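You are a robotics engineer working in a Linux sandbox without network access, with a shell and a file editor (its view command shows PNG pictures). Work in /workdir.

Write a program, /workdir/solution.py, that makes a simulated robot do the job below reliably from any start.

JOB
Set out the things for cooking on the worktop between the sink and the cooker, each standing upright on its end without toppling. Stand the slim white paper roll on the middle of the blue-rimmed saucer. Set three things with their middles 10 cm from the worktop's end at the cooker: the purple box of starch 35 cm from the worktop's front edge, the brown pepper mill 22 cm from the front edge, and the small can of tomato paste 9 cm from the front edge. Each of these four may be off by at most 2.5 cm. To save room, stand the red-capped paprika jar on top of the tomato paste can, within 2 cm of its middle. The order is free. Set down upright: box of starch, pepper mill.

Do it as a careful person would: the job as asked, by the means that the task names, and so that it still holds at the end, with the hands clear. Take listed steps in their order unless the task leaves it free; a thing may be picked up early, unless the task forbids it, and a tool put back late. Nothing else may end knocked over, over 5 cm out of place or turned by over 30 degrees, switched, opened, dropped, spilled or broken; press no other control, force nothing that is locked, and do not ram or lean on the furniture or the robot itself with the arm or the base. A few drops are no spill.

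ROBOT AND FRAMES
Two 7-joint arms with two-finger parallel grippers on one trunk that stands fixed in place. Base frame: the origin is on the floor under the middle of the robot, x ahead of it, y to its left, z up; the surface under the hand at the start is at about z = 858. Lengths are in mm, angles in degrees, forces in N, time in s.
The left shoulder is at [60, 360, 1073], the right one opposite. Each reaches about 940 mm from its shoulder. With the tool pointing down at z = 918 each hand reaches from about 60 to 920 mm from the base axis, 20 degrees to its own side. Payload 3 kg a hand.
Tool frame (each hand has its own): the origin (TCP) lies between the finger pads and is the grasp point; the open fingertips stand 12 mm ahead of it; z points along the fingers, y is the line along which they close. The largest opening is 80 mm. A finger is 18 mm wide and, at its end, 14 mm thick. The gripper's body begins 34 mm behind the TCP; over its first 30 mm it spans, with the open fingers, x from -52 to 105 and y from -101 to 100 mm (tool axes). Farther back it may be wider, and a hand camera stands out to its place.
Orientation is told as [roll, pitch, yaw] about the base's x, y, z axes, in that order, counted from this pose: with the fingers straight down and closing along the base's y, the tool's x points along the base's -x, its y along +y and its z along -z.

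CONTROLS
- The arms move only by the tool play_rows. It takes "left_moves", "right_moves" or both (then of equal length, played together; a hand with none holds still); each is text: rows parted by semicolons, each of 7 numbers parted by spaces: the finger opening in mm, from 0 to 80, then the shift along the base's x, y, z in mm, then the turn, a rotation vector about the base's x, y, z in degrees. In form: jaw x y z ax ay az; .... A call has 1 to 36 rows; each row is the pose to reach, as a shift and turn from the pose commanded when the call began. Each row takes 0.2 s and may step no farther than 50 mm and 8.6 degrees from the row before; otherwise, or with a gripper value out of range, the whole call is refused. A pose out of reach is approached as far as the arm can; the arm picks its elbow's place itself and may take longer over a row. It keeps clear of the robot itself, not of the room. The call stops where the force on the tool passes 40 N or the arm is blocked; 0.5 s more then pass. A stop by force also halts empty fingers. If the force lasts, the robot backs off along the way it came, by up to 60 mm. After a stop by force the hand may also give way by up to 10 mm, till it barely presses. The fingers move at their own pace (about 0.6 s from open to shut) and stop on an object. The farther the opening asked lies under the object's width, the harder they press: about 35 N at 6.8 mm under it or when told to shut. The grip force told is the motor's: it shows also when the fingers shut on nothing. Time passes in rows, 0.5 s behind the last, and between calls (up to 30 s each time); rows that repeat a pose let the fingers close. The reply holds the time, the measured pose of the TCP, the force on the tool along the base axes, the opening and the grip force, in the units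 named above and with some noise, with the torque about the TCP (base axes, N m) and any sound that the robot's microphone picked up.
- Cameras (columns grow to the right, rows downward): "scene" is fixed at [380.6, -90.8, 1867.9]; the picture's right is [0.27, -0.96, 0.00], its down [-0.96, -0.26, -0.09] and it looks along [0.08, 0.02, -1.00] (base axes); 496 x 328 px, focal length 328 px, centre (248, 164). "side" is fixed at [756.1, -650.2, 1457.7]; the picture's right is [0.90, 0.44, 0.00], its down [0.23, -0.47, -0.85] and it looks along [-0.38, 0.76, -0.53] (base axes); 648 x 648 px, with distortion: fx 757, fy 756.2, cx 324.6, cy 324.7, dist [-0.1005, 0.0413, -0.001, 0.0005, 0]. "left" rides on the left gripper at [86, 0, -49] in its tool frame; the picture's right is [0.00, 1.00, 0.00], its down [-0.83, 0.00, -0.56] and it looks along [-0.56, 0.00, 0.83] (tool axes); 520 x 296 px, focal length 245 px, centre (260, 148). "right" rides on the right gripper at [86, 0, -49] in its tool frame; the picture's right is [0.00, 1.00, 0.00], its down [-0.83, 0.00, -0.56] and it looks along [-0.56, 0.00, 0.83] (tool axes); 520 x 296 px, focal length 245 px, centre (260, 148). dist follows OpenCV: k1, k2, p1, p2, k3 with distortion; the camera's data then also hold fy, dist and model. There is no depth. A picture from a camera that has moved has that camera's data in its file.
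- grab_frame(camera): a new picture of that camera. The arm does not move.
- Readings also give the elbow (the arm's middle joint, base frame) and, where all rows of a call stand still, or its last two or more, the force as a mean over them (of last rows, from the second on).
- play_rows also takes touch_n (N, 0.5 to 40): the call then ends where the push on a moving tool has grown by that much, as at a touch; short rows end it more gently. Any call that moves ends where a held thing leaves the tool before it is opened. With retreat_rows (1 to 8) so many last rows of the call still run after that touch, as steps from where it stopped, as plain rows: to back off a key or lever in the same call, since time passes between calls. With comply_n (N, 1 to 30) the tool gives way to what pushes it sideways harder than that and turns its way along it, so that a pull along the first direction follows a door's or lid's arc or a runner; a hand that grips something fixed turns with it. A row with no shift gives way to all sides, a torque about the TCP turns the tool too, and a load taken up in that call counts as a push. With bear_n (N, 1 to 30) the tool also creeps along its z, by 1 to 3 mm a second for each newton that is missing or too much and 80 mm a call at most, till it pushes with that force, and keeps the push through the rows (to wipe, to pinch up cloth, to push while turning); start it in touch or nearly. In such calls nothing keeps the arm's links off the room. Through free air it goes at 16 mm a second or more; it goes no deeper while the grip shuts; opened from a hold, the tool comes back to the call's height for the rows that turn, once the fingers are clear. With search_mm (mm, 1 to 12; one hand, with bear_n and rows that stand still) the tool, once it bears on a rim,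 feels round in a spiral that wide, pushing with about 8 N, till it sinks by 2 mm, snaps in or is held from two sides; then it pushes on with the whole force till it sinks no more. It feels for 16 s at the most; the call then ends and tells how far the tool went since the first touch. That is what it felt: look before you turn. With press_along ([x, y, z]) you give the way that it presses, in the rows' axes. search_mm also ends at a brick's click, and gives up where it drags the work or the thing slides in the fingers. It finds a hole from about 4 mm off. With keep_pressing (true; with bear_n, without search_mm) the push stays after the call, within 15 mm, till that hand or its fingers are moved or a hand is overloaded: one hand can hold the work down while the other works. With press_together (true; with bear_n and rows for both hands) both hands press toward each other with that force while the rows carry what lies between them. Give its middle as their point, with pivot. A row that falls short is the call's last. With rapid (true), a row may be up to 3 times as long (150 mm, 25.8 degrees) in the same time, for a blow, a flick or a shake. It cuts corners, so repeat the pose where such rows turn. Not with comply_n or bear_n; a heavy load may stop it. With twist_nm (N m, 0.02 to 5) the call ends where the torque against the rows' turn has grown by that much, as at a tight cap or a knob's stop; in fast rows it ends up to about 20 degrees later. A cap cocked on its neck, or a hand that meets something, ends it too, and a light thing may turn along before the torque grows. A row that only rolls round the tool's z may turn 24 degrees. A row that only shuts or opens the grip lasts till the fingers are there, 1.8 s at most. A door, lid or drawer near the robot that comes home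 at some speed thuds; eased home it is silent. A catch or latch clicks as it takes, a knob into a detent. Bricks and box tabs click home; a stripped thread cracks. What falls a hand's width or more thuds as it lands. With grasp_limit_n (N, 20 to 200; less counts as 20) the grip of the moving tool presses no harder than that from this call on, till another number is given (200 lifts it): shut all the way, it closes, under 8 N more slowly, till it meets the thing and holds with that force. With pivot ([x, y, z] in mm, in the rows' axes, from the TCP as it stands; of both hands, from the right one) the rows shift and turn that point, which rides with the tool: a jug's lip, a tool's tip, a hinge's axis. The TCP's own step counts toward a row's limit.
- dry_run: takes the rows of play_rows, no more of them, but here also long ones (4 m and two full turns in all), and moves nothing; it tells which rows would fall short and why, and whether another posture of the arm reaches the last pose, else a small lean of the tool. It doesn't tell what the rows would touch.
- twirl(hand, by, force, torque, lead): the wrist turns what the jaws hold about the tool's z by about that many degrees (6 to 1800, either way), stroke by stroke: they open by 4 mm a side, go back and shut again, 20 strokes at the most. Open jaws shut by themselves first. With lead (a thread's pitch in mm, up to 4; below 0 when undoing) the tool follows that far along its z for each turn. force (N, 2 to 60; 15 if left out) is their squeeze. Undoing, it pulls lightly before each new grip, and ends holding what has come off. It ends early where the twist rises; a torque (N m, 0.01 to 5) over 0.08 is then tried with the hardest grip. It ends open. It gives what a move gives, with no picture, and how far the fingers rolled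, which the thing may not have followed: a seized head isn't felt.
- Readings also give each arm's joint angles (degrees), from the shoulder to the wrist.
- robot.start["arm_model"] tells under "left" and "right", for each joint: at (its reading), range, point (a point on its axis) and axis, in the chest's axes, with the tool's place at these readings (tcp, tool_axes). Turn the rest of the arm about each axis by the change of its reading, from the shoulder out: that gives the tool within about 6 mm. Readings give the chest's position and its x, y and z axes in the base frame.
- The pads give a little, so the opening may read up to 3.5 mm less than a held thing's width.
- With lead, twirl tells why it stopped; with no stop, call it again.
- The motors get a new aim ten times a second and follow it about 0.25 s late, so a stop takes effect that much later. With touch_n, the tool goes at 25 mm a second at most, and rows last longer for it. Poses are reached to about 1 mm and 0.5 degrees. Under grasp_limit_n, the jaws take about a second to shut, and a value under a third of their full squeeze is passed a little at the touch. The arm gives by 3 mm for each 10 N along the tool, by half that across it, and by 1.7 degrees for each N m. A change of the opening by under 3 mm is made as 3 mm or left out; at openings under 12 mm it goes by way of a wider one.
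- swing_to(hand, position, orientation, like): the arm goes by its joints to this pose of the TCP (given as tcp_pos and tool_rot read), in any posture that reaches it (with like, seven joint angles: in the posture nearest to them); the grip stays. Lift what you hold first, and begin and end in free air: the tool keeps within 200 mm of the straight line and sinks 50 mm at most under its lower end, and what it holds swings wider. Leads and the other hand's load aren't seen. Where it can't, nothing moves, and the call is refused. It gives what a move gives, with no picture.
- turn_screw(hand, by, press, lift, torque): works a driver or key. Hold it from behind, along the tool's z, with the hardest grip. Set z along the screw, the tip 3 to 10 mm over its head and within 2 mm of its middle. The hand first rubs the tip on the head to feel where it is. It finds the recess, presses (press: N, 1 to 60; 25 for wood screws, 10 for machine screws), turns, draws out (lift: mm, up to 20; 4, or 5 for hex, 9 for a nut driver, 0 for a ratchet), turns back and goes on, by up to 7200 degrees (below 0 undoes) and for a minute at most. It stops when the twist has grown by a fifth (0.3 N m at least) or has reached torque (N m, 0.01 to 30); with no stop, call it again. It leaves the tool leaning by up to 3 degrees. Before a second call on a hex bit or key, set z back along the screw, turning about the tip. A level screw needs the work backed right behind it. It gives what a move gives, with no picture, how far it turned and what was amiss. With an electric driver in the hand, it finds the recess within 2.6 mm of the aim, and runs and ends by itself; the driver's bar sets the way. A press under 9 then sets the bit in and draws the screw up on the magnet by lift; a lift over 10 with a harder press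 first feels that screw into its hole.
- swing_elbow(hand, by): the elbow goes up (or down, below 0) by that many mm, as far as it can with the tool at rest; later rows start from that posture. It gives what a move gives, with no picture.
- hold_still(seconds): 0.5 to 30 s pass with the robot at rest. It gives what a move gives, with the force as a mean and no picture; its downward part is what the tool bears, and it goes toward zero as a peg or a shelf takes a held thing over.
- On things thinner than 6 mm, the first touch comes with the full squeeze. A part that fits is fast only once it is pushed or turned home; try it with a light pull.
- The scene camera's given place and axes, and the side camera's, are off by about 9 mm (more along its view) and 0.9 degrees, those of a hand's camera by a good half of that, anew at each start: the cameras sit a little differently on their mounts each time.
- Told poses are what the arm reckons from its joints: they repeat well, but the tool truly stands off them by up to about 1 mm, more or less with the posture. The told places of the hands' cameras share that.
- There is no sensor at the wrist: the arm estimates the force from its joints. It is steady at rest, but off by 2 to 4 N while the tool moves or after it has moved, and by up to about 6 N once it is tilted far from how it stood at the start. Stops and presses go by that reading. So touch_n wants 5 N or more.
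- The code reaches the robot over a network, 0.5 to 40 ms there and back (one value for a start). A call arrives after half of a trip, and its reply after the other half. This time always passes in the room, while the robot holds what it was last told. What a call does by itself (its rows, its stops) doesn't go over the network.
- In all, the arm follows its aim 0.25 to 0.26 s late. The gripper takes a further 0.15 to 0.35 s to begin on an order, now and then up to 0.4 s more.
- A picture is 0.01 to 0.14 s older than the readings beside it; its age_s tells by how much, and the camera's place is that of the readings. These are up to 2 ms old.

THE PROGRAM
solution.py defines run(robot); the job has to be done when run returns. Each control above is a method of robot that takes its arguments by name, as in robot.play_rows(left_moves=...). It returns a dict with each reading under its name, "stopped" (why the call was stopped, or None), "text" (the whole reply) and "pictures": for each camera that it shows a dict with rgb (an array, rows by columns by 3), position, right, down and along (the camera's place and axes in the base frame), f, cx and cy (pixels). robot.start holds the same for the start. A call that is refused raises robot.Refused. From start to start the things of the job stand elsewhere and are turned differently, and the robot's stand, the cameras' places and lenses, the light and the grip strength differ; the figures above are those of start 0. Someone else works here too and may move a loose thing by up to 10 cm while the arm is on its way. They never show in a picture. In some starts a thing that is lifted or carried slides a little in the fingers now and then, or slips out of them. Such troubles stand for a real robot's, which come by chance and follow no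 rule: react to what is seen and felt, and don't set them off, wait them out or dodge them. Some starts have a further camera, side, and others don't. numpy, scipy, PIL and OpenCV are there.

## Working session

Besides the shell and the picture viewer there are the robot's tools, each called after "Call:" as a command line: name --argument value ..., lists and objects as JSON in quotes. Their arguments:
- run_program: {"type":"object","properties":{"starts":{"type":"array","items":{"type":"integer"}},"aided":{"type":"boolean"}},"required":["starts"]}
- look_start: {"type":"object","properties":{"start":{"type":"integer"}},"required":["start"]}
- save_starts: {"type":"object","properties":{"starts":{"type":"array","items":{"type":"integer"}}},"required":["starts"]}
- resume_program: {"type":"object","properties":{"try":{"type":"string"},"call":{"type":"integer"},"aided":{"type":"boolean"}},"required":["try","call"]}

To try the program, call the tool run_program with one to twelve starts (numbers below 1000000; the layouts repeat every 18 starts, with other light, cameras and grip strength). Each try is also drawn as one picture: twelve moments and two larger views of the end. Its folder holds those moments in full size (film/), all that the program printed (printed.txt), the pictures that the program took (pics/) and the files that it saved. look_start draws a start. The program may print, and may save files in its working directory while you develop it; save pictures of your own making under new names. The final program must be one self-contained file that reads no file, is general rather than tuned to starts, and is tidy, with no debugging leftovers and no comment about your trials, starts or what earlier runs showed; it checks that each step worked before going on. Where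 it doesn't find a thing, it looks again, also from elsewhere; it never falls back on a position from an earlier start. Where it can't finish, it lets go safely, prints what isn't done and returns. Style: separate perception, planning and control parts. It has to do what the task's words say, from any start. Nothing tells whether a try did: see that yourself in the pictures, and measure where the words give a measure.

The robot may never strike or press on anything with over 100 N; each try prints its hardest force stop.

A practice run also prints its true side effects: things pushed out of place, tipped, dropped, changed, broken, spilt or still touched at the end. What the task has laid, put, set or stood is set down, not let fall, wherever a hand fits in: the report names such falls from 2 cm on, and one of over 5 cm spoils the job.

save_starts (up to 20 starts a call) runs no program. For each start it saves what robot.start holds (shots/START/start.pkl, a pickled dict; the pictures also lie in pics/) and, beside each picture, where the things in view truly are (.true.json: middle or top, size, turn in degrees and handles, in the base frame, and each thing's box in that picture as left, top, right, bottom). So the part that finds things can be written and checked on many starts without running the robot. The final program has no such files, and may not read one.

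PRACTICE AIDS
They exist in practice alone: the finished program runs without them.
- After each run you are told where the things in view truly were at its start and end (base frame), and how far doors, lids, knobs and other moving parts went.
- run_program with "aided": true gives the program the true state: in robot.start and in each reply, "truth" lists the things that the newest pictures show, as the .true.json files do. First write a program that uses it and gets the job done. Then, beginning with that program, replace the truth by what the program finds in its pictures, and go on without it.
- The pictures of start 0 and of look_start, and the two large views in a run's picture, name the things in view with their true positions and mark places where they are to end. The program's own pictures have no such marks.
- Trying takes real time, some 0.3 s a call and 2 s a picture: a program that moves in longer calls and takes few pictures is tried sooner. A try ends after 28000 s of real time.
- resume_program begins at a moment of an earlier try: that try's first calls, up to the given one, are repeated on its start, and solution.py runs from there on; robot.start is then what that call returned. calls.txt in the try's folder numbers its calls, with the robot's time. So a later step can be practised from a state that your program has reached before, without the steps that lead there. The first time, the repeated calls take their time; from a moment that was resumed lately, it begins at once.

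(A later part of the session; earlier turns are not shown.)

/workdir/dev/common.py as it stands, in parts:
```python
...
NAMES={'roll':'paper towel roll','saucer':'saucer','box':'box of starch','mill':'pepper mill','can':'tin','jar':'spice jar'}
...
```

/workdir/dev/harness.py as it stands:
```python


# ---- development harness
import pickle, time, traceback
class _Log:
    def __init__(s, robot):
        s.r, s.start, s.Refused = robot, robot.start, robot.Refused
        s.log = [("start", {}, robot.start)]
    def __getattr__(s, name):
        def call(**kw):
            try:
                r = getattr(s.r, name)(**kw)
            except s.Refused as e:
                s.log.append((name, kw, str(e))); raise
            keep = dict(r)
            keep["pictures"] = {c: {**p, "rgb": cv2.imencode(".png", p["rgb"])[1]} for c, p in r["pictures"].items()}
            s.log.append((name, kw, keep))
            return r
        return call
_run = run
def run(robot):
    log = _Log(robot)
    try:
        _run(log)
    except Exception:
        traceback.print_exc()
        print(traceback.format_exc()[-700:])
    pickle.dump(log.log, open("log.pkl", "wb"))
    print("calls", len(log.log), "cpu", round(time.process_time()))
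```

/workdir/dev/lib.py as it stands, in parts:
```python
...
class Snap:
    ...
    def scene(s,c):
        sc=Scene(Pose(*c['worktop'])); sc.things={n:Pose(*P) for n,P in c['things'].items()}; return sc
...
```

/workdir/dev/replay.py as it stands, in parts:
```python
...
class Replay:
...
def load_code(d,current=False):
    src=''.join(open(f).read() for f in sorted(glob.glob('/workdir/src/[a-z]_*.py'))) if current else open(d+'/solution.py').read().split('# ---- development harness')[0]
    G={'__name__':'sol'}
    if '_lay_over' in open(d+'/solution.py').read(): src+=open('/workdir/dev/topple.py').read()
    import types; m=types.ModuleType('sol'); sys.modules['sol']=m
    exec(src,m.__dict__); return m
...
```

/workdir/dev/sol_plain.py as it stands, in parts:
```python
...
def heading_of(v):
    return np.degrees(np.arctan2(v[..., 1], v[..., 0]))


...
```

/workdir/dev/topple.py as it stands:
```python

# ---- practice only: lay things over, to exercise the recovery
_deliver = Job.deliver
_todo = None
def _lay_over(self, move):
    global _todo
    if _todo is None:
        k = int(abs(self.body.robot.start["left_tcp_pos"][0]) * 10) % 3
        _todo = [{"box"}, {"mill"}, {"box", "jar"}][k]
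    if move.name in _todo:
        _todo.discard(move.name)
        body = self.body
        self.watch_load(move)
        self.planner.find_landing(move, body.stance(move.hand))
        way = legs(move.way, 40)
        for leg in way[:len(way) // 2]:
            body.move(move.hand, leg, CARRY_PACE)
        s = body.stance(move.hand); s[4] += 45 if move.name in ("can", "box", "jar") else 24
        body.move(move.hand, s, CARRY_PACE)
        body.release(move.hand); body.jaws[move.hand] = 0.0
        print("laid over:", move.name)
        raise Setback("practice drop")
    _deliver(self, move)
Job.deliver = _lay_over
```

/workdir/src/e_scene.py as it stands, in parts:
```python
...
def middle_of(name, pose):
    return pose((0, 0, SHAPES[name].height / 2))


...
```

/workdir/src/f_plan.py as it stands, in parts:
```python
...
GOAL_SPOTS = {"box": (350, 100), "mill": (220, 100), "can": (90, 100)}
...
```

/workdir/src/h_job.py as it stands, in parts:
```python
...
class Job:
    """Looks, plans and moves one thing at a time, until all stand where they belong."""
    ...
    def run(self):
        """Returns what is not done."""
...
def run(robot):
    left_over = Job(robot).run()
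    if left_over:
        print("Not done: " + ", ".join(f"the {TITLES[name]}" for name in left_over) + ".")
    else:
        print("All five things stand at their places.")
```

Call:
run_program --starts '[115,118,120,121,122,123]' --aided true

```text
start 115: the program ran to its end; ended at 360 s after 299 calls; force stops 0; side effects: none; picture: runs/009_start115/film.png
truly, at the start (base frame, mm): paper towel roll middle [677.0, -106.0, 975.0], turned 53.0 degrees; saucer middle [535.0, 177.0, 879.0], turned -1.0 degrees; box of starch middle [680.0, 90.0, 933.0], turned 180.0 degrees; sink worktop top [600.0, -20.0, 868.0], turned 180.0 degrees; pepper mill middle [659.0, 206.0, 958.0], turned -59.0 degrees; tin middle [447.0, -20.0, 903.0], turned -136.0 degrees; spice jar middle [630.0, -3.0, 915.0], turned -143.0 degrees; pan grate middle [633.0, -413.0, 874.0], turned -90.0 degrees; masher middle [949.0, -195.0, 1216.0], turned 0.0 degrees; burner cap middle [513.0, -413.0, 876.0], turned -90.0 degrees; burner cap middle [753.0, -413.0, 876.0], turned -90.0 degrees; gas cooker hob cover middle [923.0, -533.0, 1168.0], turned to 91.0 degrees (shut 0.0, open 92.0); kettle lid middle [753.0, -653.0, 1037.0], turned 80.0 degrees; colander middle [924.0, 361.0, 1177.0], turned 176.0 degrees; oven mitt middle [947.0, 184.0, 1237.0], turned 34.0 degrees; kettle middle [756.0, -635.0, 1009.0], turned 80.0 degrees
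truly, at the end (base frame, mm): paper towel roll middle [535.0, 177.0, 983.0], turned 53.0 degrees; saucer middle [535.0, 177.0, 879.0], turned -1.0 degrees; box of starch middle [738.0, -174.0, 933.0], turned -135.0 degrees; sink worktop top [600.0, -20.0, 868.0], turned 180.0 degrees; pepper mill middle [606.0, -171.0, 958.0], turned -105.0 degrees; tin middle [478.0, -170.0, 903.0], turned -136.0 degrees; spice jar middle [478.0, -170.0, 985.0], turned -144.0 degrees; burner cap middle [513.0, -413.0, 876.0], turned -90.0 degrees
truly, parts that move: gas cooker hob cover turns from 0 (shut) to 92 (open) degrees: 91 at the start, 91 to 91 on the way, 91 at the end; gas cooker ignition button slides from 0 (shut) to 3 (open) mm: -0 at the start, -0 to -0 on the way, -0 at the end; gas cooker timer turns from 0 (shut) to 240 (open) degrees: 0 at the start, 0 to 0 on the way, 0 at the end; cutlery chest top drawer slides from 0 (shut) to 366 (open) mm: 0 at the start, 0 to 0 on the way, 0 at the end; gas cooker oven knob turns from 0 (shut) to 270 (open) degrees: 0 at the start, 0 to 0 on the way, 0 at the end; gas cooker front left knob turns from 0 (shut) to 160 (open) degrees: 0 at the start, 0 to 0 on the way, 0 at the end; gas cooker back left knob turns from 0 (shut) to 160 (open) degrees: 0 at the start, 0 to 0 on the way, 0 at the end; mixer tap spout turns from -60 (shut) to 60 (open) degrees: 0 at the start, 0 to 0 on the way, 0 at the end
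laid over: mill
Setback with the pepper mill: practice drop.
All five things stand at their places.
calls 300 cpu 59

start 118: the program ran to its end; ended at 568 s after 459 calls; force stops 0; side effects: none; picture: runs/009_start118/film.png
truly, at the start (base frame, mm): paper towel roll middle [641.0, -100.0, 975.0], turned 71.0 degrees; saucer middle [403.0, 171.0, 879.0], turned 96.0 degrees; box of starch middle [580.0, 90.0, 933.0], turned 180.0 degrees; sink worktop top [500.0, -20.0, 868.0], turned 180.0 degrees; pepper mill middle [553.0, 273.0, 958.0], turned 116.0 degrees; tin middle [324.0, -95.0, 903.0], turned -166.0 degrees; spice jar middle [426.0, 46.0, 915.0], turned -177.0 degrees; colander middle [824.0, 361.0, 1177.0], turned 176.0 degrees; oven mitt middle [847.0, 184.0, 1237.0], turned 34.0 degrees; mixer tap spout middle [757.0, 510.0, 1052.0], turned to 0.0 degrees (shut -60.0, open 60.0); dish rag middle [722.0, 196.0, 880.0], its own corners [[739.0, 198.0, 870.0], [813.0, 102.0, 869.0], [617.0, 110.0, 901.0], [653.0, 288.0, 870.0]], 51% lying open; cold tap middle [799.0, 446.0, 936.0], turned to 0.0 degrees (shut 0.0, open 120.0); ladle middle [854.0, -5.0, 1210.0], turned 180.0 degrees; pan grate middle [533.0, -413.0, 874.0], turned -90.0 degrees; burner cap middle [413.0, -413.0, 876.0], turned -90.0 degrees; chopping board middle [866.0, 525.0, 1040.0], turned 0.0 degrees
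truly, at the end (base frame, mm): paper towel roll middle [406.0, 168.0, 983.0], turned 87.0 degrees; saucer middle [403.0, 171.0, 879.0], turned 96.0 degrees; box of starch middle [637.0, -171.0, 933.0], turned -90.0 degrees; sink worktop top [500.0, -20.0, 868.0], turned 180.0 degrees; pepper mill middle [507.0, -171.0, 958.0], turned 116.0 degrees; tin middle [378.0, -173.0, 903.0], turned -164.0 degrees; spice jar middle [378.0, -174.0, 985.0], turned -85.0 degrees; burner cap middle [413.0, -413.0, 876.0], turned -90.0 degrees
truly, parts that move: mixer tap spout turns from -60 (shut) to 60 (open) degrees: 0 at the start, 0 to 0 on the way, 0 at the end; cold tap turns from 0 (shut) to 120 (open) degrees: 0 at the start, 0 to 0 on the way, 0 at the end; gas cooker ignition button slides from 0 (shut) to 3 (open) mm: -0 at the start, -0 to -0 on the way, -0 at the end; gas cooker hob cover turns from 0 (shut) to 92 (open) degrees: 91 at the start, 91 to 91 on the way, 91 at the end; gas cooker timer turns from 0 (shut) to 240 (open) degrees: 0 at the start, 0 to 0 on the way, 0 at the end; cutlery chest top drawer slides from 0 (shut) to 366 (open) mm: 0 at the start, 0 to 0 on the way, 0 at the end; gas cooker oven light button slides from 0 (shut) to 3 (open) mm: -0 at the start, -0 to -0 on the way, -0 at the end; gas cooker oven knob turns from 0 (shut) to 270 (open) degrees: 0 at the start, 0 to 0 on the way, 0 at the end
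laid over: box
Setback with the box of starch: practice drop.
laid over: jar
Setback with the paprika jar: practice drop.
Setback with the paprika jar: stopped in row 6 (left hand): the held thing left the tool.
All five things stand at their places.
calls 460 cpu 80

start 120: the program ran to its end; ended at 388 s after 335 calls; force stops 0; side effects: none; picture: runs/009_start120/film.png
truly, at the start (base frame, mm): paper towel roll middle [675.0, -95.0, 975.0], turned -70.0 degrees; saucer middle [485.0, 173.0, 879.0], turned 128.0 degrees; box of starch middle [680.0, 90.0, 933.0], turned 180.0 degrees; sink worktop top [600.0, -20.0, 868.0], turned 180.0 degrees; pepper mill middle [661.0, 245.0, 958.0], turned 113.0 degrees; tin middle [454.0, -3.0, 903.0], turned -15.0 degrees; spice jar middle [582.0, -93.0, 915.0], turned 171.0 degrees; oven mitt middle [947.0, 184.0, 1237.0], turned 34.0 degrees; turner middle [949.0, 100.0, 1204.0], turned 0.0 degrees; colander middle [924.0, 361.0, 1177.0], turned 176.0 degrees; burner cap middle [513.0, -413.0, 876.0], turned -90.0 degrees; pan grate middle [633.0, -413.0, 874.0], turned -90.0 degrees; ladle middle [954.0, -5.0, 1210.0], turned 180.0 degrees; dish rag middle [822.0, 196.0, 880.0], its own corners [[839.0, 198.0, 870.0], [913.0, 101.0, 869.0], [717.0, 110.0, 901.0], [753.0, 288.0, 870.0]], 51% lying open; masher middle [949.0, -195.0, 1216.0], turned 0.0 degrees
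truly, at the end (base frame, mm): paper towel roll middle [481.0, 177.0, 983.0], turned -71.0 degrees; saucer middle [482.0, 176.0, 879.0], turned 126.0 degrees; box of starch middle [739.0, -169.0, 933.0], turned 180.0 degrees; sink worktop top [600.0, -20.0, 868.0], turned 180.0 degrees; pepper mill middle [612.0, -171.0, 958.0], turned 99.0 degrees; tin middle [478.0, -170.0, 903.0], turned -15.0 degrees; spice jar middle [479.0, -169.0, 985.0], turned 171.0 degrees; burner cap middle [513.0, -413.0, 876.0], turned -90.0 degrees; pan grate middle [633.0, -413.0, 874.0], turned -90.0 degrees
truly, parts that move: gas cooker ignition button slides from 0 (shut) to 3 (open) mm: -0 at the start, -0 to -0 on the way, -0 at the end; cutlery chest top drawer slides from 0 (shut) to 366 (open) mm: 0 at the start, 0 to 0 on the way, 0 at the end; cold tap turns from 0 (shut) to 120 (open) degrees: 0 at the start, 0 to 0 on the way, 0 at the end; gas cooker timer turns from 0 (shut) to 240 (open) degrees: 0 at the start, 0 to 0 on the way, 0 at the end; gas cooker oven knob turns from 0 (shut) to 270 (open) degrees: 0 at the start, 0 to 0 on the way, 0 at the end; gas cooker front left knob turns from 0 (shut) to 160 (open) degrees: 0 at the start, 0 to 0 on the way, 0 at the end; gas cooker back left knob turns from 0 (shut) to 160 (open) degrees: 0 at the start, 0 to 0 on the way, 0 at the end; mixer tap spout turns from -60 (shut) to 60 (open) degrees: 0 at the start, 0 to 0 on the way, 0 at the end
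laid over: mill
Setback with the pepper mill: practice drop.
Setback with the pepper mill: something is not where it was.
All five things stand at their places.
calls 336 cpu 52

start 121: the program ran to its end; ended at 457 s after 381 calls; force stops 0; side effects: none; picture: runs/009_start121/film.png
truly, at the start (base frame, mm): paper towel roll middle [569.0, -164.0, 975.0], turned 98.0 degrees; saucer middle [375.0, 70.0, 879.0], turned 98.0 degrees; box of starch middle [580.0, 40.0, 933.0], turned 180.0 degrees; sink worktop top [500.0, -70.0, 868.0], turned -180.0 degrees; pepper mill middle [569.0, 113.0, 958.0], turned 156.0 degrees; tin middle [337.0, -99.0, 903.0], turned 155.0 degrees; spice jar middle [466.0, -73.0, 915.0], turned 159.0 degrees; oven mitt middle [847.0, 134.0, 1237.0], turned 34.0 degrees; turner middle [849.0, 50.0, 1204.0], turned 0.0 degrees; gas cooker hob cover middle [823.0, -583.0, 1168.0], turned to 91.0 degrees (shut 0.0, open 92.0); dish rag middle [721.0, 146.0, 880.0], its own corners [[739.0, 149.0, 870.0], [813.0, 52.0, 869.0], [617.0, 61.0, 900.0], [653.0, 238.0, 870.0]], 51% lying open; colander middle [824.0, 312.0, 1177.0], turned 176.0 degrees; masher middle [849.0, -245.0, 1216.0], turned 0.0 degrees; pan grate middle [533.0, -463.0, 874.0], turned -90.0 degrees; ladle middle [854.0, -55.0, 1210.0], turned 180.0 degrees; burner cap middle [653.0, -463.0, 876.0], turned -90.0 degrees
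truly, at the end (base frame, mm): paper towel roll middle [375.0, 70.0, 983.0], turned 99.0 degrees; saucer middle [375.0, 70.0, 879.0], turned 98.0 degrees; box of starch middle [637.0, -221.0, 933.0], turned -105.0 degrees; sink worktop top [500.0, -70.0, 868.0], turned -180.0 degrees; pepper mill middle [505.0, -219.0, 958.0], turned 111.0 degrees; tin middle [377.0, -220.0, 903.0], turned 155.0 degrees; spice jar middle [376.0, -220.0, 985.0], turned -81.0 degrees; burner cap middle [413.0, -463.0, 876.0], turned -90.0 degrees
truly, parts that move: gas cooker hob cover turns from 0 (shut) to 92 (open) degrees: 91 at the start, 91 to 91 on the way, 91 at the end; gas cooker ignition button slides from 0 (shut) to 3 (open) mm: -0 at the start, -0 to -0 on the way, -0 at the end; gas cooker oven light button slides from 0 (shut) to 3 (open) mm: -0 at the start, -0 to -0 on the way, -0 at the end; cutlery chest top drawer slides from 0 (shut) to 366 (open) mm: 0 at the start, 0 to 0 on the way, 0 at the end; gas cooker timer turns from 0 (shut) to 240 (open) degrees: 0 at the start, 0 to 0 on the way, 0 at the end; gas cooker oven knob turns from 0 (shut) to 270 (open) degrees: 0 at the start, 0 to 0 on the way, 0 at the end; cold tap turns from 0 (shut) to 120 (open) degrees: 0 at the start, 0 to 0 on the way, 0 at the end; mixer tap spout turns from -60 (shut) to 60 (open) degrees: 0 at the start, 0 to 0 on the way, 0 at the end
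laid over: box
Setback with the box of starch: practice drop.
laid over: jar
Setback with the paprika jar: practice drop.
All five things stand at their places.
calls 382 cpu 65

start 122: the program ran to its end; ended at 417 s after 343 calls; force stops 0; side effects: none; picture: runs/009_start122/film.png
truly, at the start (base frame, mm): paper towel roll middle [720.0, -67.0, 975.0], turned 53.0 degrees; saucer middle [477.0, 241.0, 879.0], turned 59.0 degrees; box of starch middle [630.0, 140.0, 933.0], turned 180.0 degrees; sink worktop top [550.0, 30.0, 868.0], turned -180.0 degrees; pepper mill middle [621.0, 225.0, 958.0], turned -96.0 degrees; tin middle [378.0, -182.0, 903.0], turned 150.0 degrees; spice jar middle [536.0, -23.0, 915.0], turned -60.0 degrees; pan grate middle [583.0, -363.0, 874.0], turned -90.0 degrees; burner cap middle [463.0, -363.0, 876.0], turned -90.0 degrees; dish rag middle [771.0, 246.0, 880.0], its own corners [[789.0, 249.0, 870.0], [863.0, 152.0, 869.0], [667.0, 161.0, 900.0], [703.0, 338.0, 870.0]], 51% lying open; oven mitt middle [897.0, 234.0, 1237.0], turned 34.0 degrees; turner middle [899.0, 150.0, 1204.0], turned 0.0 degrees; masher middle [899.0, -145.0, 1216.0], turned 0.0 degrees; gas cooker hob cover middle [873.0, -483.0, 1168.0], turned to 91.0 degrees (shut 0.0, open 92.0); burner cap middle [703.0, -363.0, 876.0], turned -90.0 degrees; colander middle [874.0, 412.0, 1177.0], turned 176.0 degrees
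truly, at the end (base frame, mm): paper towel roll middle [476.0, 239.0, 983.0], turned 53.0 degrees; saucer middle [477.0, 241.0, 879.0], turned 59.0 degrees; box of starch middle [684.0, -120.0, 933.0], turned -180.0 degrees; sink worktop top [550.0, 30.0, 868.0], turned -180.0 degrees; pepper mill middle [556.0, -119.0, 958.0], turned -87.0 degrees; tin middle [426.0, -117.0, 903.0], turned -150.0 degrees; spice jar middle [426.0, -117.0, 985.0], turned -46.0 degrees; burner cap middle [463.0, -363.0, 876.0], turned -90.0 degrees
truly, parts that move: gas cooker hob cover turns from 0 (shut) to 92 (open) degrees: 91 at the start, 91 to 91 on the way, 91 at the end; gas cooker ignition button slides from 0 (shut) to 3 (open) mm: -0 at the start, -0 to -0 on the way, -0 at the end; gas cooker oven light button slides from 0 (shut) to 3 (open) mm: -0 at the start, -0 to -0 on the way, -0 at the end; mixer tap spout turns from -60 (shut) to 60 (open) degrees: 0 at the start, 0 to 0 on the way, 0 at the end; cold tap turns from 0 (shut) to 120 (open) degrees: 0 at the start, 0 to 0 on the way, 0 at the end; cutlery chest top drawer slides from 0 (shut) to 366 (open) mm: 0 at the start, 0 to 0 on the way, 0 at the end; gas cooker timer turns from 0 (shut) to 240 (open) degrees: 0 at the start, 0 to 0 on the way, 0 at the end; gas cooker oven knob turns from 0 (shut) to 270 (open) degrees: 0 at the start, 0 to 0 on the way, 0 at the end
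laid over: mill
Setback with the pepper mill: practice drop.
All five things stand at their places.
calls 344 cpu 65

start 123: the program ran to its end; ended at 367 s after 315 calls; force stops 0; side effects: none; picture: runs/009_start123/film.png
truly, at the start (base frame, mm): paper towel roll middle [778.0, -100.0, 975.0], turned 152.0 degrees; saucer middle [490.0, 197.0, 879.0], turned -28.0 degrees; box of starch middle [680.0, 90.0, 933.0], turned 180.0 degrees; sink worktop top [600.0, -20.0, 868.0], turned 180.0 degrees; pepper mill middle [661.0, 242.0, 958.0], turned -43.0 degrees; tin middle [422.0, -125.0, 903.0], turned -139.0 degrees; spice jar middle [648.0, -74.0, 915.0], turned 25.0 degrees; burner cap middle [513.0, -413.0, 876.0], turned -90.0 degrees; pan grate middle [633.0, -413.0, 874.0], turned -90.0 degrees; burner cap middle [753.0, -413.0, 876.0], turned -90.0 degrees; kettle lid middle [753.0, -653.0, 1037.0], turned 80.0 degrees; gas cooker timer middle [352.0, -348.0, 762.0], turned to 0.0 degrees (shut 0.0, open 240.0); burner cap middle [513.0, -653.0, 876.0], turned -90.0 degrees; masher middle [949.0, -195.0, 1216.0], turned 0.0 degrees; gas cooker oven knob middle [352.0, -423.0, 762.0], turned to 0.0 degrees (shut 0.0, open 270.0); kettle middle [756.0, -635.0, 1009.0], turned 80.0 degrees
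truly, at the end (base frame, mm): paper towel roll middle [490.0, 194.0, 983.0], turned 151.0 degrees; saucer middle [490.0, 197.0, 879.0], turned -28.0 degrees; box of starch middle [731.0, -176.0, 933.0], turned -135.0 degrees; sink worktop top [600.0, -20.0, 868.0], turned 180.0 degrees; pepper mill middle [599.0, -170.0, 958.0], turned -59.0 degrees; tin middle [472.0, -167.0, 903.0], turned -139.0 degrees; spice jar middle [473.0, -167.0, 985.0], turned 55.0 degrees; burner cap middle [513.0, -413.0, 876.0], turned -90.0 degrees
truly, parts that move: gas cooker timer turns from 0 (shut) to 240 (open) degrees: 0 at the start, 0 to 0 on the way, 0 at the end; gas cooker oven knob turns from 0 (shut) to 270 (open) degrees: 0 at the start, 0 to 0 on the way, 0 at the end; gas cooker ignition button slides from 0 (shut) to 3 (open) mm: -0 at the start, -0 to -0 on the way, -0 at the end; cutlery chest top drawer slides from 0 (shut) to 366 (open) mm: 0 at the start, 0 to 0 on the way, 0 at the end; gas cooker front left knob turns from 0 (shut) to 160 (open) degrees: 0 at the start, 0 to 0 on the way, 0 at the end; gas cooker back left knob turns from 0 (shut) to 160 (open) degrees: 0 at the start, 0 to 0 on the way, 0 at the end; mixer tap spout turns from -60 (shut) to 60 (open) degrees: 0 at the start, 0 to 0 on the way, 0 at the end; cold tap turns from 0 (shut) to 120 (open) degrees: 0 at the start, 0 to 0 on the way, 0 at the end
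laid over: mill
Setback with the pepper mill: practice drop.
All five things stand at their places.
calls 316 cpu 58
```

```bash
cd /workdir/dev; cat > t23.py <<'E'
import sys,io,contextlib
from replay import *
class Done(Exception): pass
for d in sys.argv[1:]:
    S=load_code(d); R=Replay(d); out={}
    def ts(self):
        w=self.scene.worktop; T=np.array(R.truth['sink worktop']['top'])-[210,250,0]
        e={n:(S.middle_of(n,P)-R.truth[NAMES[n]]['centre']) for n,P in self.scene.things.items()}
        print(d[-12:],'corner',w.p-T,'skew %.2f'%S.heading_of(w.R[:,0]),'goal errs',*[(w((*g,0))-T-[*g,0])[:2] for g in S.GOAL_SPOTS.values()],'things',np.mean(list(e.values()),0),flush=True); raise Done
    S.Job.take_stock=ts
    try: S.run(R)
    except Done: pass
E
(OMP_NUM_THREADS=1 python t23.py ../runs/007_* > o1.txt 2>&1 & OMP_NUM_THREADS=1 python t23.py ../runs/008_* ../runs/009_start12* > o2.txt 2>&1; wait); cat o1.txt o2.txt
```

```text
007_start100 corner [-0.1 -0.1  0.5] skew 0.10 goal errs [-0.3  0.5] [-0.3  0.3] [-0.3  0.1] things [-0.3  0.5  0.6]
007_start101 corner [-6.8  2.3  1.1] skew -0.80 goal errs [-5.5 -2.6] [-5.5 -0.7] [-5.4  1.1] things [-0.2  0.   1.3]
007_start102 corner [ 0.1 -0.7  0.9] skew 0.10 goal errs [-0.1 -0.1] [-0.1 -0.3] [-0.1 -0.6] things [-0.2 -0.7  1. ]
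007_start103 corner [ 1.8 -2.4  0.8] skew 0.80 goal errs [0.4 2.4] [0.4 0.6] [ 0.4 -1.2] things [-0.1  0.7  0.9]
007_start104 corner [-2.   0.   0.9] skew 0.00 goal errs [-2.  0.] [-2.  0.] [-2.  0.] things [-0.4  0.3  1.1]
007_start105 corner [-6.9  3.7  0.7] skew -0.80 goal errs [-5.5 -1.2] [-5.5  0.6] [-5.5  2.4] things [-0.5  0.9  0.8]
007_start106 corner [-5.5  2.3  0.3] skew -0.80 goal errs [-4.2 -2.6] [-4.1 -0.8] [-4.1  1.1] things [-0.  -0.3  0.5]
007_start107 corner [-1.  -1.   1.1] skew 0.12 goal errs [-1.2 -0.2] [-1.2 -0.5] [-1.2 -0.8] things [-0.3 -0.3  1.3]
007_start108 corner [-1.7  0.9  1.1] skew -0.28 goal errs [-1.3 -0.8] [-1.3 -0.2] [-1.3  0.4] things [-0.2  0.3  1.3]
007_start109 corner [ 3.3 -2.1  0.8] skew 0.80 goal errs [1.8 2.8] [1.8 1. ] [ 1.8 -0.8] things [0.1 0.5 1. ]
007_start110 corner [-4.9  1.6  1.3] skew -0.80 goal errs [-3.5 -3.3] [-3.5 -1.5] [-3.5  0.4] things [ 0.3 -0.5  1.5]
007_start111 corner [ 3.1 -1.5  0.6] skew 0.80 goal errs [1.7 3.3] [1.7 1.5] [ 1.7 -0.3] things [-0.1  0.2  0.8]
008_start112 corner [ 0.  -0.   1.7] skew 0.12 goal errs [-0.2  0.8] [-0.2  0.5] [-0.2  0.2] things [0.2 0.2 1.8]
008_start113 corner [ 0.  -1.   1.1] skew 0.25 goal errs [-0.4  0.5] [-0.4 -0. ] [-0.4 -0.6] things [-0.1 -0.9  1.3]
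008_start114 corner [-2.  -1.  -0.4] skew 0.00 goal errs [-2. -1.] [-2. -1.] [-2. -1.] things [-0.  -0.3 -0.2]
008_start115 corner [-5.   1.5  1.6] skew -0.80 goal errs [-3.6 -3.4] [-3.6 -1.5] [-3.6  0.3] things [ 0.3 -0.7  1.7]
008_start116 corner [ 2.1 -2.8  0.2] skew 0.80 goal errs [0.7 2.1] [0.7 0.3] [ 0.7 -1.5] things [-0.5  0.5  0.4]
008_start117 corner [-6.3  2.8  1.5] skew -0.80 goal errs [-5.  -2.1] [-5.  -0.3] [-5.   1.5] things [-0.6  0.1  1.7]
008_start118 corner [-6.   0.9  0.3] skew -0.53 goal errs [-5.1 -2.3] [-5.1 -1.1] [-5.1  0.1] things [-1.  -0.8  0.5]
008_start119 corner [-1.9  0.1  0.7] skew 0.03 goal errs [-2.   0.3] [-2.   0.2] [-2.   0.2] things [-0.9 -0.2  0.8]
009_start120 corner [-1.  -0.   0.3] skew 0.25 goal errs [-1.4  1.5] [-1.4  0.9] [-1.4  0.4] things [-0.9  0.1  0.5]
009_start121 corner [-3.   1.   0.8] skew -0.12 goal errs [-2.8  0.2] [-2.8  0.5] [-2.8  0.8] things [0.2 0.6 0.9]
009_start122 corner [-5.2  4.1  0.9] skew -0.65 goal errs [-4.   0.1] [-4.   1.6] [-4.  3.] things [0.1 0.9 1.1]
009_start123 corner [-11.8   5.4   1.2] skew -1.70 goal errs [-8.9 -5. ] [-8.9 -1.1] [-8.8  2.7] things [-0.4  0.1  1.4]
```

```bash
cd /workdir; ls; ls src dev runs | head -120; wc -l src/*; cat dev/build.sh; cat dev/t23.py
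```

```text
dev
pics
runs
shots
solution.py
src
start0
dev:
build.sh
c1.pkl
c2.pkl
cab.py
cal18.pkl
cal20.pkl
cal24.pkl
cal28.pkl
cal31.pkl
cal33.pkl
col.py
collect1.py
common.py
crop.py
e1.py
e2.py
h1.pkl
h2.pkl
harness.py
lib.py
m1.png
m2.png
m3.png
mlog.py
mont.py
o1.txt
o2.txt
probe_head.py
r10.txt
r15.txt
r2.txt
r9.txt
rect.py
replay.py
s1.pkl
s2.pkl
snap.py
sol_plain.py
src_v6
sub.py
summ.py
t1.py
t10.py
t11.py
t12.py
t13.py
t14.py
t15.py
t16.py
t17.py
t18.py
t19.py
t2.py
t20.py
t21.py
t22.py
t23.py
t3.py
t4.py
t5.py
t6.py
t7.py
t8.py
t9.py
todo.txt
topple.py

runs:
002_start0
002_start4
003_start18
003_start20
003_start24
003_start28
003_start31
003_start33
004_start0
005_start1
005_start2
005_start3
005_start5
005_start6
005_start7
006_start10
006_start11
006_start12
006_start13
006_start14
006_start15
006_start16
006_start17
006_start2
006_start4
006_start8
006_start9
007_start100
007_start101
007_start102
007_start103
007_start104
007_start105
007_start106
007_start107
007_start108
007_start109
007_start110
007_start111
008_start112
008_start113
008_start114
008_start115
008_start116
008_start117
008_start118
008_start119
009_start115
009_start118
009_start120
009_start121
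  110 src/a_head.py
  137 src/b_models.py
   92 src/c_robot.py
  368 src/d_percep.py
  233 src/e_scene.py
  539 src/f_plan.py
  129 src/g_control.py
  221 src/h_job.py
 1829 total
#!/bin/bash
cd /workdir
python - "$1" <<'PY'
import glob,sys
parts=[open(f).read().strip('\n') for f in sorted(glob.glob('src/[a-z]_*.py'))]
s='\n\n\n'.join(parts)+'\n'
if sys.argv[1]=='dev': s+=open('dev/harness.py').read()
open('solution.py','w').write(s)
compile(s,'solution.py','exec'); print(s.count('\n'),'lines')
PY
import sys,io,contextlib
from replay import *
class Done(Exception): pass
for d in sys.argv[1:]:
    S=load_code(d); R=Replay(d); out={}
    def ts(self):
        w=self.scene.worktop; T=np.array(R.truth['sink worktop']['top'])-[210,250,0]
        e={n:(S.middle_of(n,P)-R.truth[NAMES[n]]['centre']) for n,P in self.scene.things.items()}
        print(d[-12:],'corner',w.p-T,'skew %.2f'%S.heading_of(w.R[:,0]),'goal errs',*[(w((*g,0))-T-[*g,0])[:2] for g in S.GOAL_SPOTS.values()],'things',np.mean(list(e.values()),0),flush=True); raise Done
    S.Job.take_stock=ts
    try: S.run(R)
    except Done: pass
```

```bash
cd /workdir; cat src/a_head* src/b_models* src/c_robot*
```

```text
"""Set out the things for cooking on the worktop between the sink and the cooker.

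Parts: geometry, models of the things and the robot, perception, planning, control and the job.
Lengths are in mm and angles in degrees; poses are in the robot's base frame.
"""
import copy
import itertools
from dataclasses import dataclass, replace

import cv2
import numpy as np
from scipy import sparse
from scipy.sparse import csgraph
from scipy.spatial import cKDTree
from scipy.spatial.transform import Rotation

# ======================================================================================
# Geometry
# ======================================================================================

UP = np.array([0.0, 0.0, 1.0])
FINGERS_DOWN = np.diag([-1.0, 1.0, -1.0])


def norm(v):
    return np.linalg.norm(v, axis=-1)


def unit(v):
    return v / np.maximum(norm(v), 1e-9)[..., None]


def turn(vector):
    """The rotation matrix of a rotation vector in degrees."""
    return Rotation.from_rotvec(np.array(vector, float), degrees=True).as_matrix()


def turn_vector(matrix):
    return Rotation.from_matrix(matrix).as_rotvec(degrees=True)


def angle_between(a, b):
    return np.degrees(np.arccos(np.clip(unit(a) @ unit(b), -1, 1)))


def heading_of(v):
    return np.degrees(np.arctan2(v[..., 1], v[..., 0]))


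def wrapped(angle):
    return (angle + 180) % 360 - 180


def grid(*axes):
    """All combinations of the axes' values, one per row."""
    return np.stack(np.meshgrid(*axes, indexing="ij"), -1).reshape(-1, len(axes)).astype(float)


class Pose:
    """A place `p` and an orientation `R`; called on points, it takes them out of its frame."""

    def __init__(self, p=(0, 0, 0), R=np.eye(3)):
        self.p, self.R = np.array(p, float), np.array(R, float)

    def __call__(self, points):
        return np.asarray(points) @ self.R.T + self.p

    def __matmul__(self, other):
        return Pose(self(other.p), self.R @ other.R)

    def local(self, points):
        return (np.asarray(points) - self.p) @ self.R

    def inverse(self):
        return Pose(-self.p @ self.R, self.R.T)

    def moved(self, shift=(0, 0, 0), rotation=(0, 0, 0)):
        """Shifted, and turned about its own origin, along the outer frame's axes."""
        return Pose(self.p + shift, turn(rotation) @ self.R)


def tool_axes(stances):
    """The tool's orientations. A stance is (x, y, z, yaw, lean): the fingers point down, lean
    away from the camera's side by `lean` and are turned by `yaw`; they always close level.
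    """
    yaw, lean = np.radians(stances[..., 3]), np.radians(stances[..., 4])
    ahead = np.stack([np.cos(yaw), np.sin(yaw), 0 * yaw], -1)
    along = ahead * np.sin(lean)[..., None] - UP * np.cos(lean)[..., None]
    across = np.cross(UP, ahead)
    return np.stack([np.cross(across, along), across, along], -1)


def tool_pose(stance):
    return Pose(stance[:3], tool_axes(stance))


def raised(stances, by):
    return stances + np.array([0, 0, by, 0, 0])


def distance_between(start, end):
    """Between two stances; a degree of turn counts as 3 mm."""
    return max(norm(end[:3] - start[:3]), 3 * norm(end[3:] - start[3:]))


def legs(corners, longest):
    """The stances after the first that split the way into straight legs of limited length."""
    return np.vstack([np.linspace(a, b, int(distance_between(a, b) / longest) + 2)[1:]
                      for a, b in zip(corners, corners[1:])])


# ======================================================================================
# Models of the things
# ======================================================================================

class Shape:
    """A solid swept along z: an outline, scaled at each height by a painted profile.

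    `profile` lists (scale, z, paint up to the next entry) from the foot's middle round the
    outside to the top's middle. The origin is the middle of the foot.
    """

    def __init__(self, profile, half, grip_depth=0.0, grip_width=0.0, label=None):
        self.half = np.array(half[:2], float)
        self.height = float(half[2]) * 2
        self.round = label is None
        self.radius = float(self.half[0] if self.round else norm(self.half))
        self.grip_depth, self.grip_width = grip_depth, grip_width
        self.profile = profile
        self._build_mesh(label)
        self.balls = self._cover()

    def _outline(self):
        if self.round:
            angles = np.radians(np.arange(0, 360, 10))
            return np.stack([np.cos(angles), np.sin(angles)], -1)
        corners = self.half * [[1, -1], [1, 1], [-1, 1], [-1, -1], [1, -1]]
        return np.vstack([np.linspace(a, b, int(norm(b - a) / 8), endpoint=False)
                          for a, b in zip(corners, corners[1:])])

    def _build_mesh(self, label):
        outline = self._outline()
        rings, paints = [], []
        for (r0, z0, paint), (r1, z1, _) in zip(self.profile, self.profile[1:]):
            count = int(np.hypot((r1 - r0) * norm(outline).min(), z1 - z0) / 9) + 1
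            rings += list(np.linspace((r0, z0), (r1, z1), count, endpoint=False))
            paints += [PAINT_INDEX[paint]] * count
        rings = np.array(rings + [self.profile[-1][:2]])
        here = np.dstack([rings[:, :1, None] * outline,
                          np.repeat(rings[:, 1:], len(outline), 1)])
        onward = np.roll(here, -1, 1)
        middles = (here[:-1] + here[1:] + onward[:-1] + onward[1:]) / 4
        areas = np.cross(onward[1:] - here[:-1], here[1:] - onward[:-1]) / 2
        faces = np.arange(areas[..., 0].size).reshape(areas.shape[:2])
        self.points = middles.reshape(-1, 3)
        self.areas = areas.reshape(-1, 3)
        self.paints = np.repeat(paints, len(outline))
        if label:
            paint, low, high = label
            wide = np.abs(unit(self.areas)[:, 1]) > 0.9
            self.paints[wide & (self.points[:, 2] > low) & (self.points[:, 2] < high)] = (
                PAINT_INDEX[paint])
        starts = np.vstack([here[1:-1].reshape(-1, 3), here[:-1].reshape(-1, 3)])
        ends = np.vstack([onward[1:-1].reshape(-1, 3), here[1:].reshape(-1, 3)])
        self.edge_points, self.edge_vectors = (starts + ends) / 2, ends - starts
        self.edge_faces = np.stack([np.r_[faces[:-1].ravel(), np.roll(faces, 1, 1).ravel()],
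                                    np.r_[faces[1:].ravel(), faces.ravel()]], -1)
        self.corners = here[:, ::2 if self.round else 1].reshape(-1, 3)

    def _cover(self):
        """Balls (x, y, z, radius) that stand in for the solid when it is carried."""
        radius = 15
        if self.round:
            angles = np.radians(np.arange(0, 360, 60))
            ring = np.stack([np.cos(angles), np.sin(angles)], -1) * (self.radius - radius + 1)
        else:
            ring = grid((-1, 0, 1), (-1, 1)) * (self.half - radius + 3)
        heights = np.linspace(radius, self.height - radius, int(self.height / 35) + 1)
        return np.array([(x, y, z, radius) for z in heights for x, y in ring])

    def squeezed(self, width):
        """The shape as it looks when the fingers press it to that width along its y."""
        shape, scale = copy.copy(self), np.array([1, min(width / self.grip_width, 1), 1])
        shape.points, shape.areas = self.points * scale, self.areas / scale
        shape.edge_points, shape.edge_vectors = self.edge_points * scale, self.edge_vectors * scale
        return shape

    def hides(self, points, eye):
        """Which of its own points the solid hides from the eye (all in its frame)."""
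        if not self.round:
            return np.zeros(len(points), bool)
        trail = points[:, None] + unit(eye - points)[:, None] * np.arange(6, 70, 5.0)[:, None]
        r, z = norm(trail[..., :2]), trail[..., 2]
        crossings = np.zeros(r.shape, int)
        for (r0, z0, _), (r1, z1, _) in zip(self.profile, self.profile[1:]):
            if z0 != z1:
                wall = r0 + (r1 - r0) * (z - z0) / (z1 - z0)
                crossings += ((z > z0) != (z > z1)) & (r < wall - 1)
        return (crossings % 2).any(1)

    def distance(self, points):
        """From points in its frame to its bounding cylinder or box; negative inside."""
        upward = np.abs(points[..., 2:] - self.height / 2) - self.height / 2
        sideways = (norm(points[..., :2])[..., None] - self.radius if self.round
                    else np.abs(points[..., :2]) - self.half)
        excess = np.concatenate([sideways, upward], -1)
        return norm(np.maximum(excess, 0)) + np.minimum(excess.max(-1), 0)


# What each paint may look like, as colours of COLOURS, and how much it tells of a thing.
PAINTS = {
    "paper": (("white",), 1.0),
    "hole": (("dark", "worktop"), 1.0),
    "china": (("white",), 1.0),
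    "blue rim": (("white", "blue"), 1.0),
    "wood": (("brown", "pale red"), 1.0),
    "card": (("purple",), 1.0),
    "card label": (("purple", "cream", "white", "worktop"), 0.2),
    "cap": (("red", "pale red", "pink"), 1.5),
    "band": (("tomato", "red", "pale red", "paprika"), 2.0),
    "can label": (("cream", "white", "worktop"), 0.4),
    "paprika": (("paprika", "red", "tomato", "pale red", "cream", "white"), 0.5),
    "metal": (("dark", "worktop", "white", "cream"), 0.3),
    "clear": ((), 0.0),
}
PAINT_INDEX = {name: i for i, name in enumerate(PAINTS)}
PAINT_WEIGHTS = np.array([weight for _, weight in PAINTS.values()])

SHAPES = {
    "saucer": Shape([(0, 0, "china"), (40, 0, "china"), (70.5, 20, "china"),
                     (70.5, 22, "blue rim"), (63, 19, "china"), (40, 8, "china"), (0, 8, None)],
                    (70, 70, 11)),
    "box": Shape([(0, 0, "card"), (1, 0, "card"), (1, 8, "card"), (1, 100, "card"),
                  (1, 130, "card"), (0, 130, None)], (42.5, 20, 65), 25, 40,
                 label=("card label", 8, 100)),
    "jar": Shape([(0, 4, "paprika"), (21, 4, "paprika"), (21, 62, "paprika"), (10, 62, "clear"),
                  (10, 78, "cap"), (20.2, 78, "cap"), (20.2, 95, "cap"), (0, 95, None)],
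                 (24, 24, 47.5), 26, 48),
    "can": Shape([(0, 2, "metal"), (27, 2, "band"), (27, 7, "can label"), (27, 53, "band"),
                  (27, 66, "metal"), (26.5, 70, "metal"), (0, 70, None)], (27, 27, 35), 26, 53),
    "mill": Shape([(0, 0, "wood"), (26, 0, "wood"), (27, 4, "wood"), (21, 105, "wood"),
                   (20, 125, "wood"), (22.3, 150, "wood"), (20.3, 163, "wood"), (14, 169, "wood"),
                   (6, 170, "metal"), (6, 179, "metal"), (0, 179, None)], (28, 28, 90), 28, 45),
    "roll": Shape([(0, 0, "hole"), (14, 0, "paper"), (28, 0, "paper"), (28, 215, "paper"),
                   (14, 215, "hole"), (0, 215, None)], (28, 28, 107.5), 26, 56),
}


# ======================================================================================
# Model of the robot
# ======================================================================================

HANDS = ("left", "right")
OPEN = 80.0
PAD_GIVE = 1.2  # by which the opening reads less than the width of a held thing
YAW_RANGES = {"left": (-210, 120), "right": (-120, 210)}

# Balls (x, y, z, radius) in the tool's frame that cover the gripper's body, camera and wrist.
HAND_BALLS = np.array(
    [(0, y, -66, 34) for y in (-70, -46, -23, 0, 23, 46, 70)]
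    + [(0, y, -52, 19) for y in (-84, 84)]
    + [(-27, y, -62, 28) for y in (-18, 18)]
    + [(94, 0, -59, 23), (68, 0, -78, 15), (46, 0, -90, 15)]
    + [(0, y, -122, 33) for y in (-60, 60)]
    + [(0, 0, z, 50) for z in (-130, -170, -210, -243)], float)


def other_hand(hand):
    return HANDS[1 - HANDS.index(hand)]


def finger_balls(opening):
    return np.array([(0, side * (opening / 2 + out), z, radius) for side in (-1, 1)
                     for out, z, radius in ((7, 3, 11), (9, -8, 12), (15, -24, 14))], float)


def hand_balls(opening):
    return np.vstack([finger_balls(opening), HAND_BALLS])


def placed(balls, places, axes):
    """Balls given in a frame, for one or many places and orientations of that frame."""
    centres = balls[:, :3] @ np.swapaxes(axes, -1, -2) + places[..., None, :]
    return np.concatenate([centres, np.broadcast_to(balls[:, 3:], centres.shape[:-1] + (1,))], -1)


class Arm:
    """An arm's links, roughly, for a given pose of the tool and with the elbow up."""

    def __init__(self, model, chest):
        points, axes = np.array(model["point"]), np.array(model["axis"])
        tool = Pose(model["tcp"], np.array(model["tool_axes"]).T)
        wrist = tool.local(points[5])
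        self.shoulder = chest(points[0])
        self.upper, self.fore = norm(points[3] - points[1]), norm(points[5] - points[3])
        self.wrist_back, self.wrist_aside = -wrist[2], norm(wrist[:2])
        sense = np.sign(axes[6] @ tool.R[:, 2])
        self.twist_range = np.sort(
            -heading_of(wrist) + sense * (np.array(model["range"][6]) - model["at"][6]))

    def _elbow(self, wrist):
        line = wrist - self.shoulder
        span = np.clip(norm(line), 1, self.upper + self.fore)[..., None]
        ahead = (self.upper ** 2 - self.fore ** 2 + span ** 2) / (2 * span)
        along = unit(line)
        above = unit(UP - along * along[..., 2:])
        return (self.shoulder + ahead * along
                + np.sqrt(np.maximum(self.upper ** 2 - ahead ** 2, 0)) * above)

    def joints(self, tcp, axes, elbow=None):
        """The elbow and the wrist's middle for tool places `tcp` and orientations `axes`."""
        along = axes[..., 2]
        neck = tcp - self.wrist_back * along
        at_elbow = self._elbow(neck) if elbow is None else elbow
        for _ in range(2):
            back = at_elbow + 80 * UP - neck
            wrist = neck + self.wrist_aside * unit(back - along * (back * along).sum(-1)[..., None])
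            at_elbow = self._elbow(wrist) if elbow is None else elbow
        return at_elbow, wrist

    def spare_reach(self, tcp, axes):
        """How far the arm is from being stretched, folded, or twisted to its limit."""
        wrist = self.joints(tcp, axes)[1]
        span = norm(wrist - self.shoulder)
        middle = self.twist_range.mean()
        twist = -heading_of(np.einsum("...i,...ij->...j", wrist - tcp, axes))
        spare_twist = np.ptp(self.twist_range) / 2 - 20 - np.abs(wrapped(twist - middle))
        return np.minimum.reduce([self.upper + self.fore - 12 - span, span - 210, 2 * spare_twist])

    def balls(self, tcp, axes, elbow=None):
        """Balls that cover the wrist's joint and the forearm, and the upper arm."""
        elbow, wrist = self.joints(tcp, axes, elbow)
        across = unit(np.cross(axes[..., 2], wrist - tcp))
        places = [(wrist + side * across, 56) for side in (-70, 0, 70)]
        places += [(wrist + (elbow - wrist) * k + 30 * UP, 72) for k in (0.25, 0.5, 0.75)]
        places += [(elbow + (self.shoulder - elbow) * k, 85) for k in (0, 0.33, 0.66)]
        return np.stack([np.concatenate([p, np.full(p.shape[:-1] + (1,), r)], -1)
                         for p, r in places], -2)
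```

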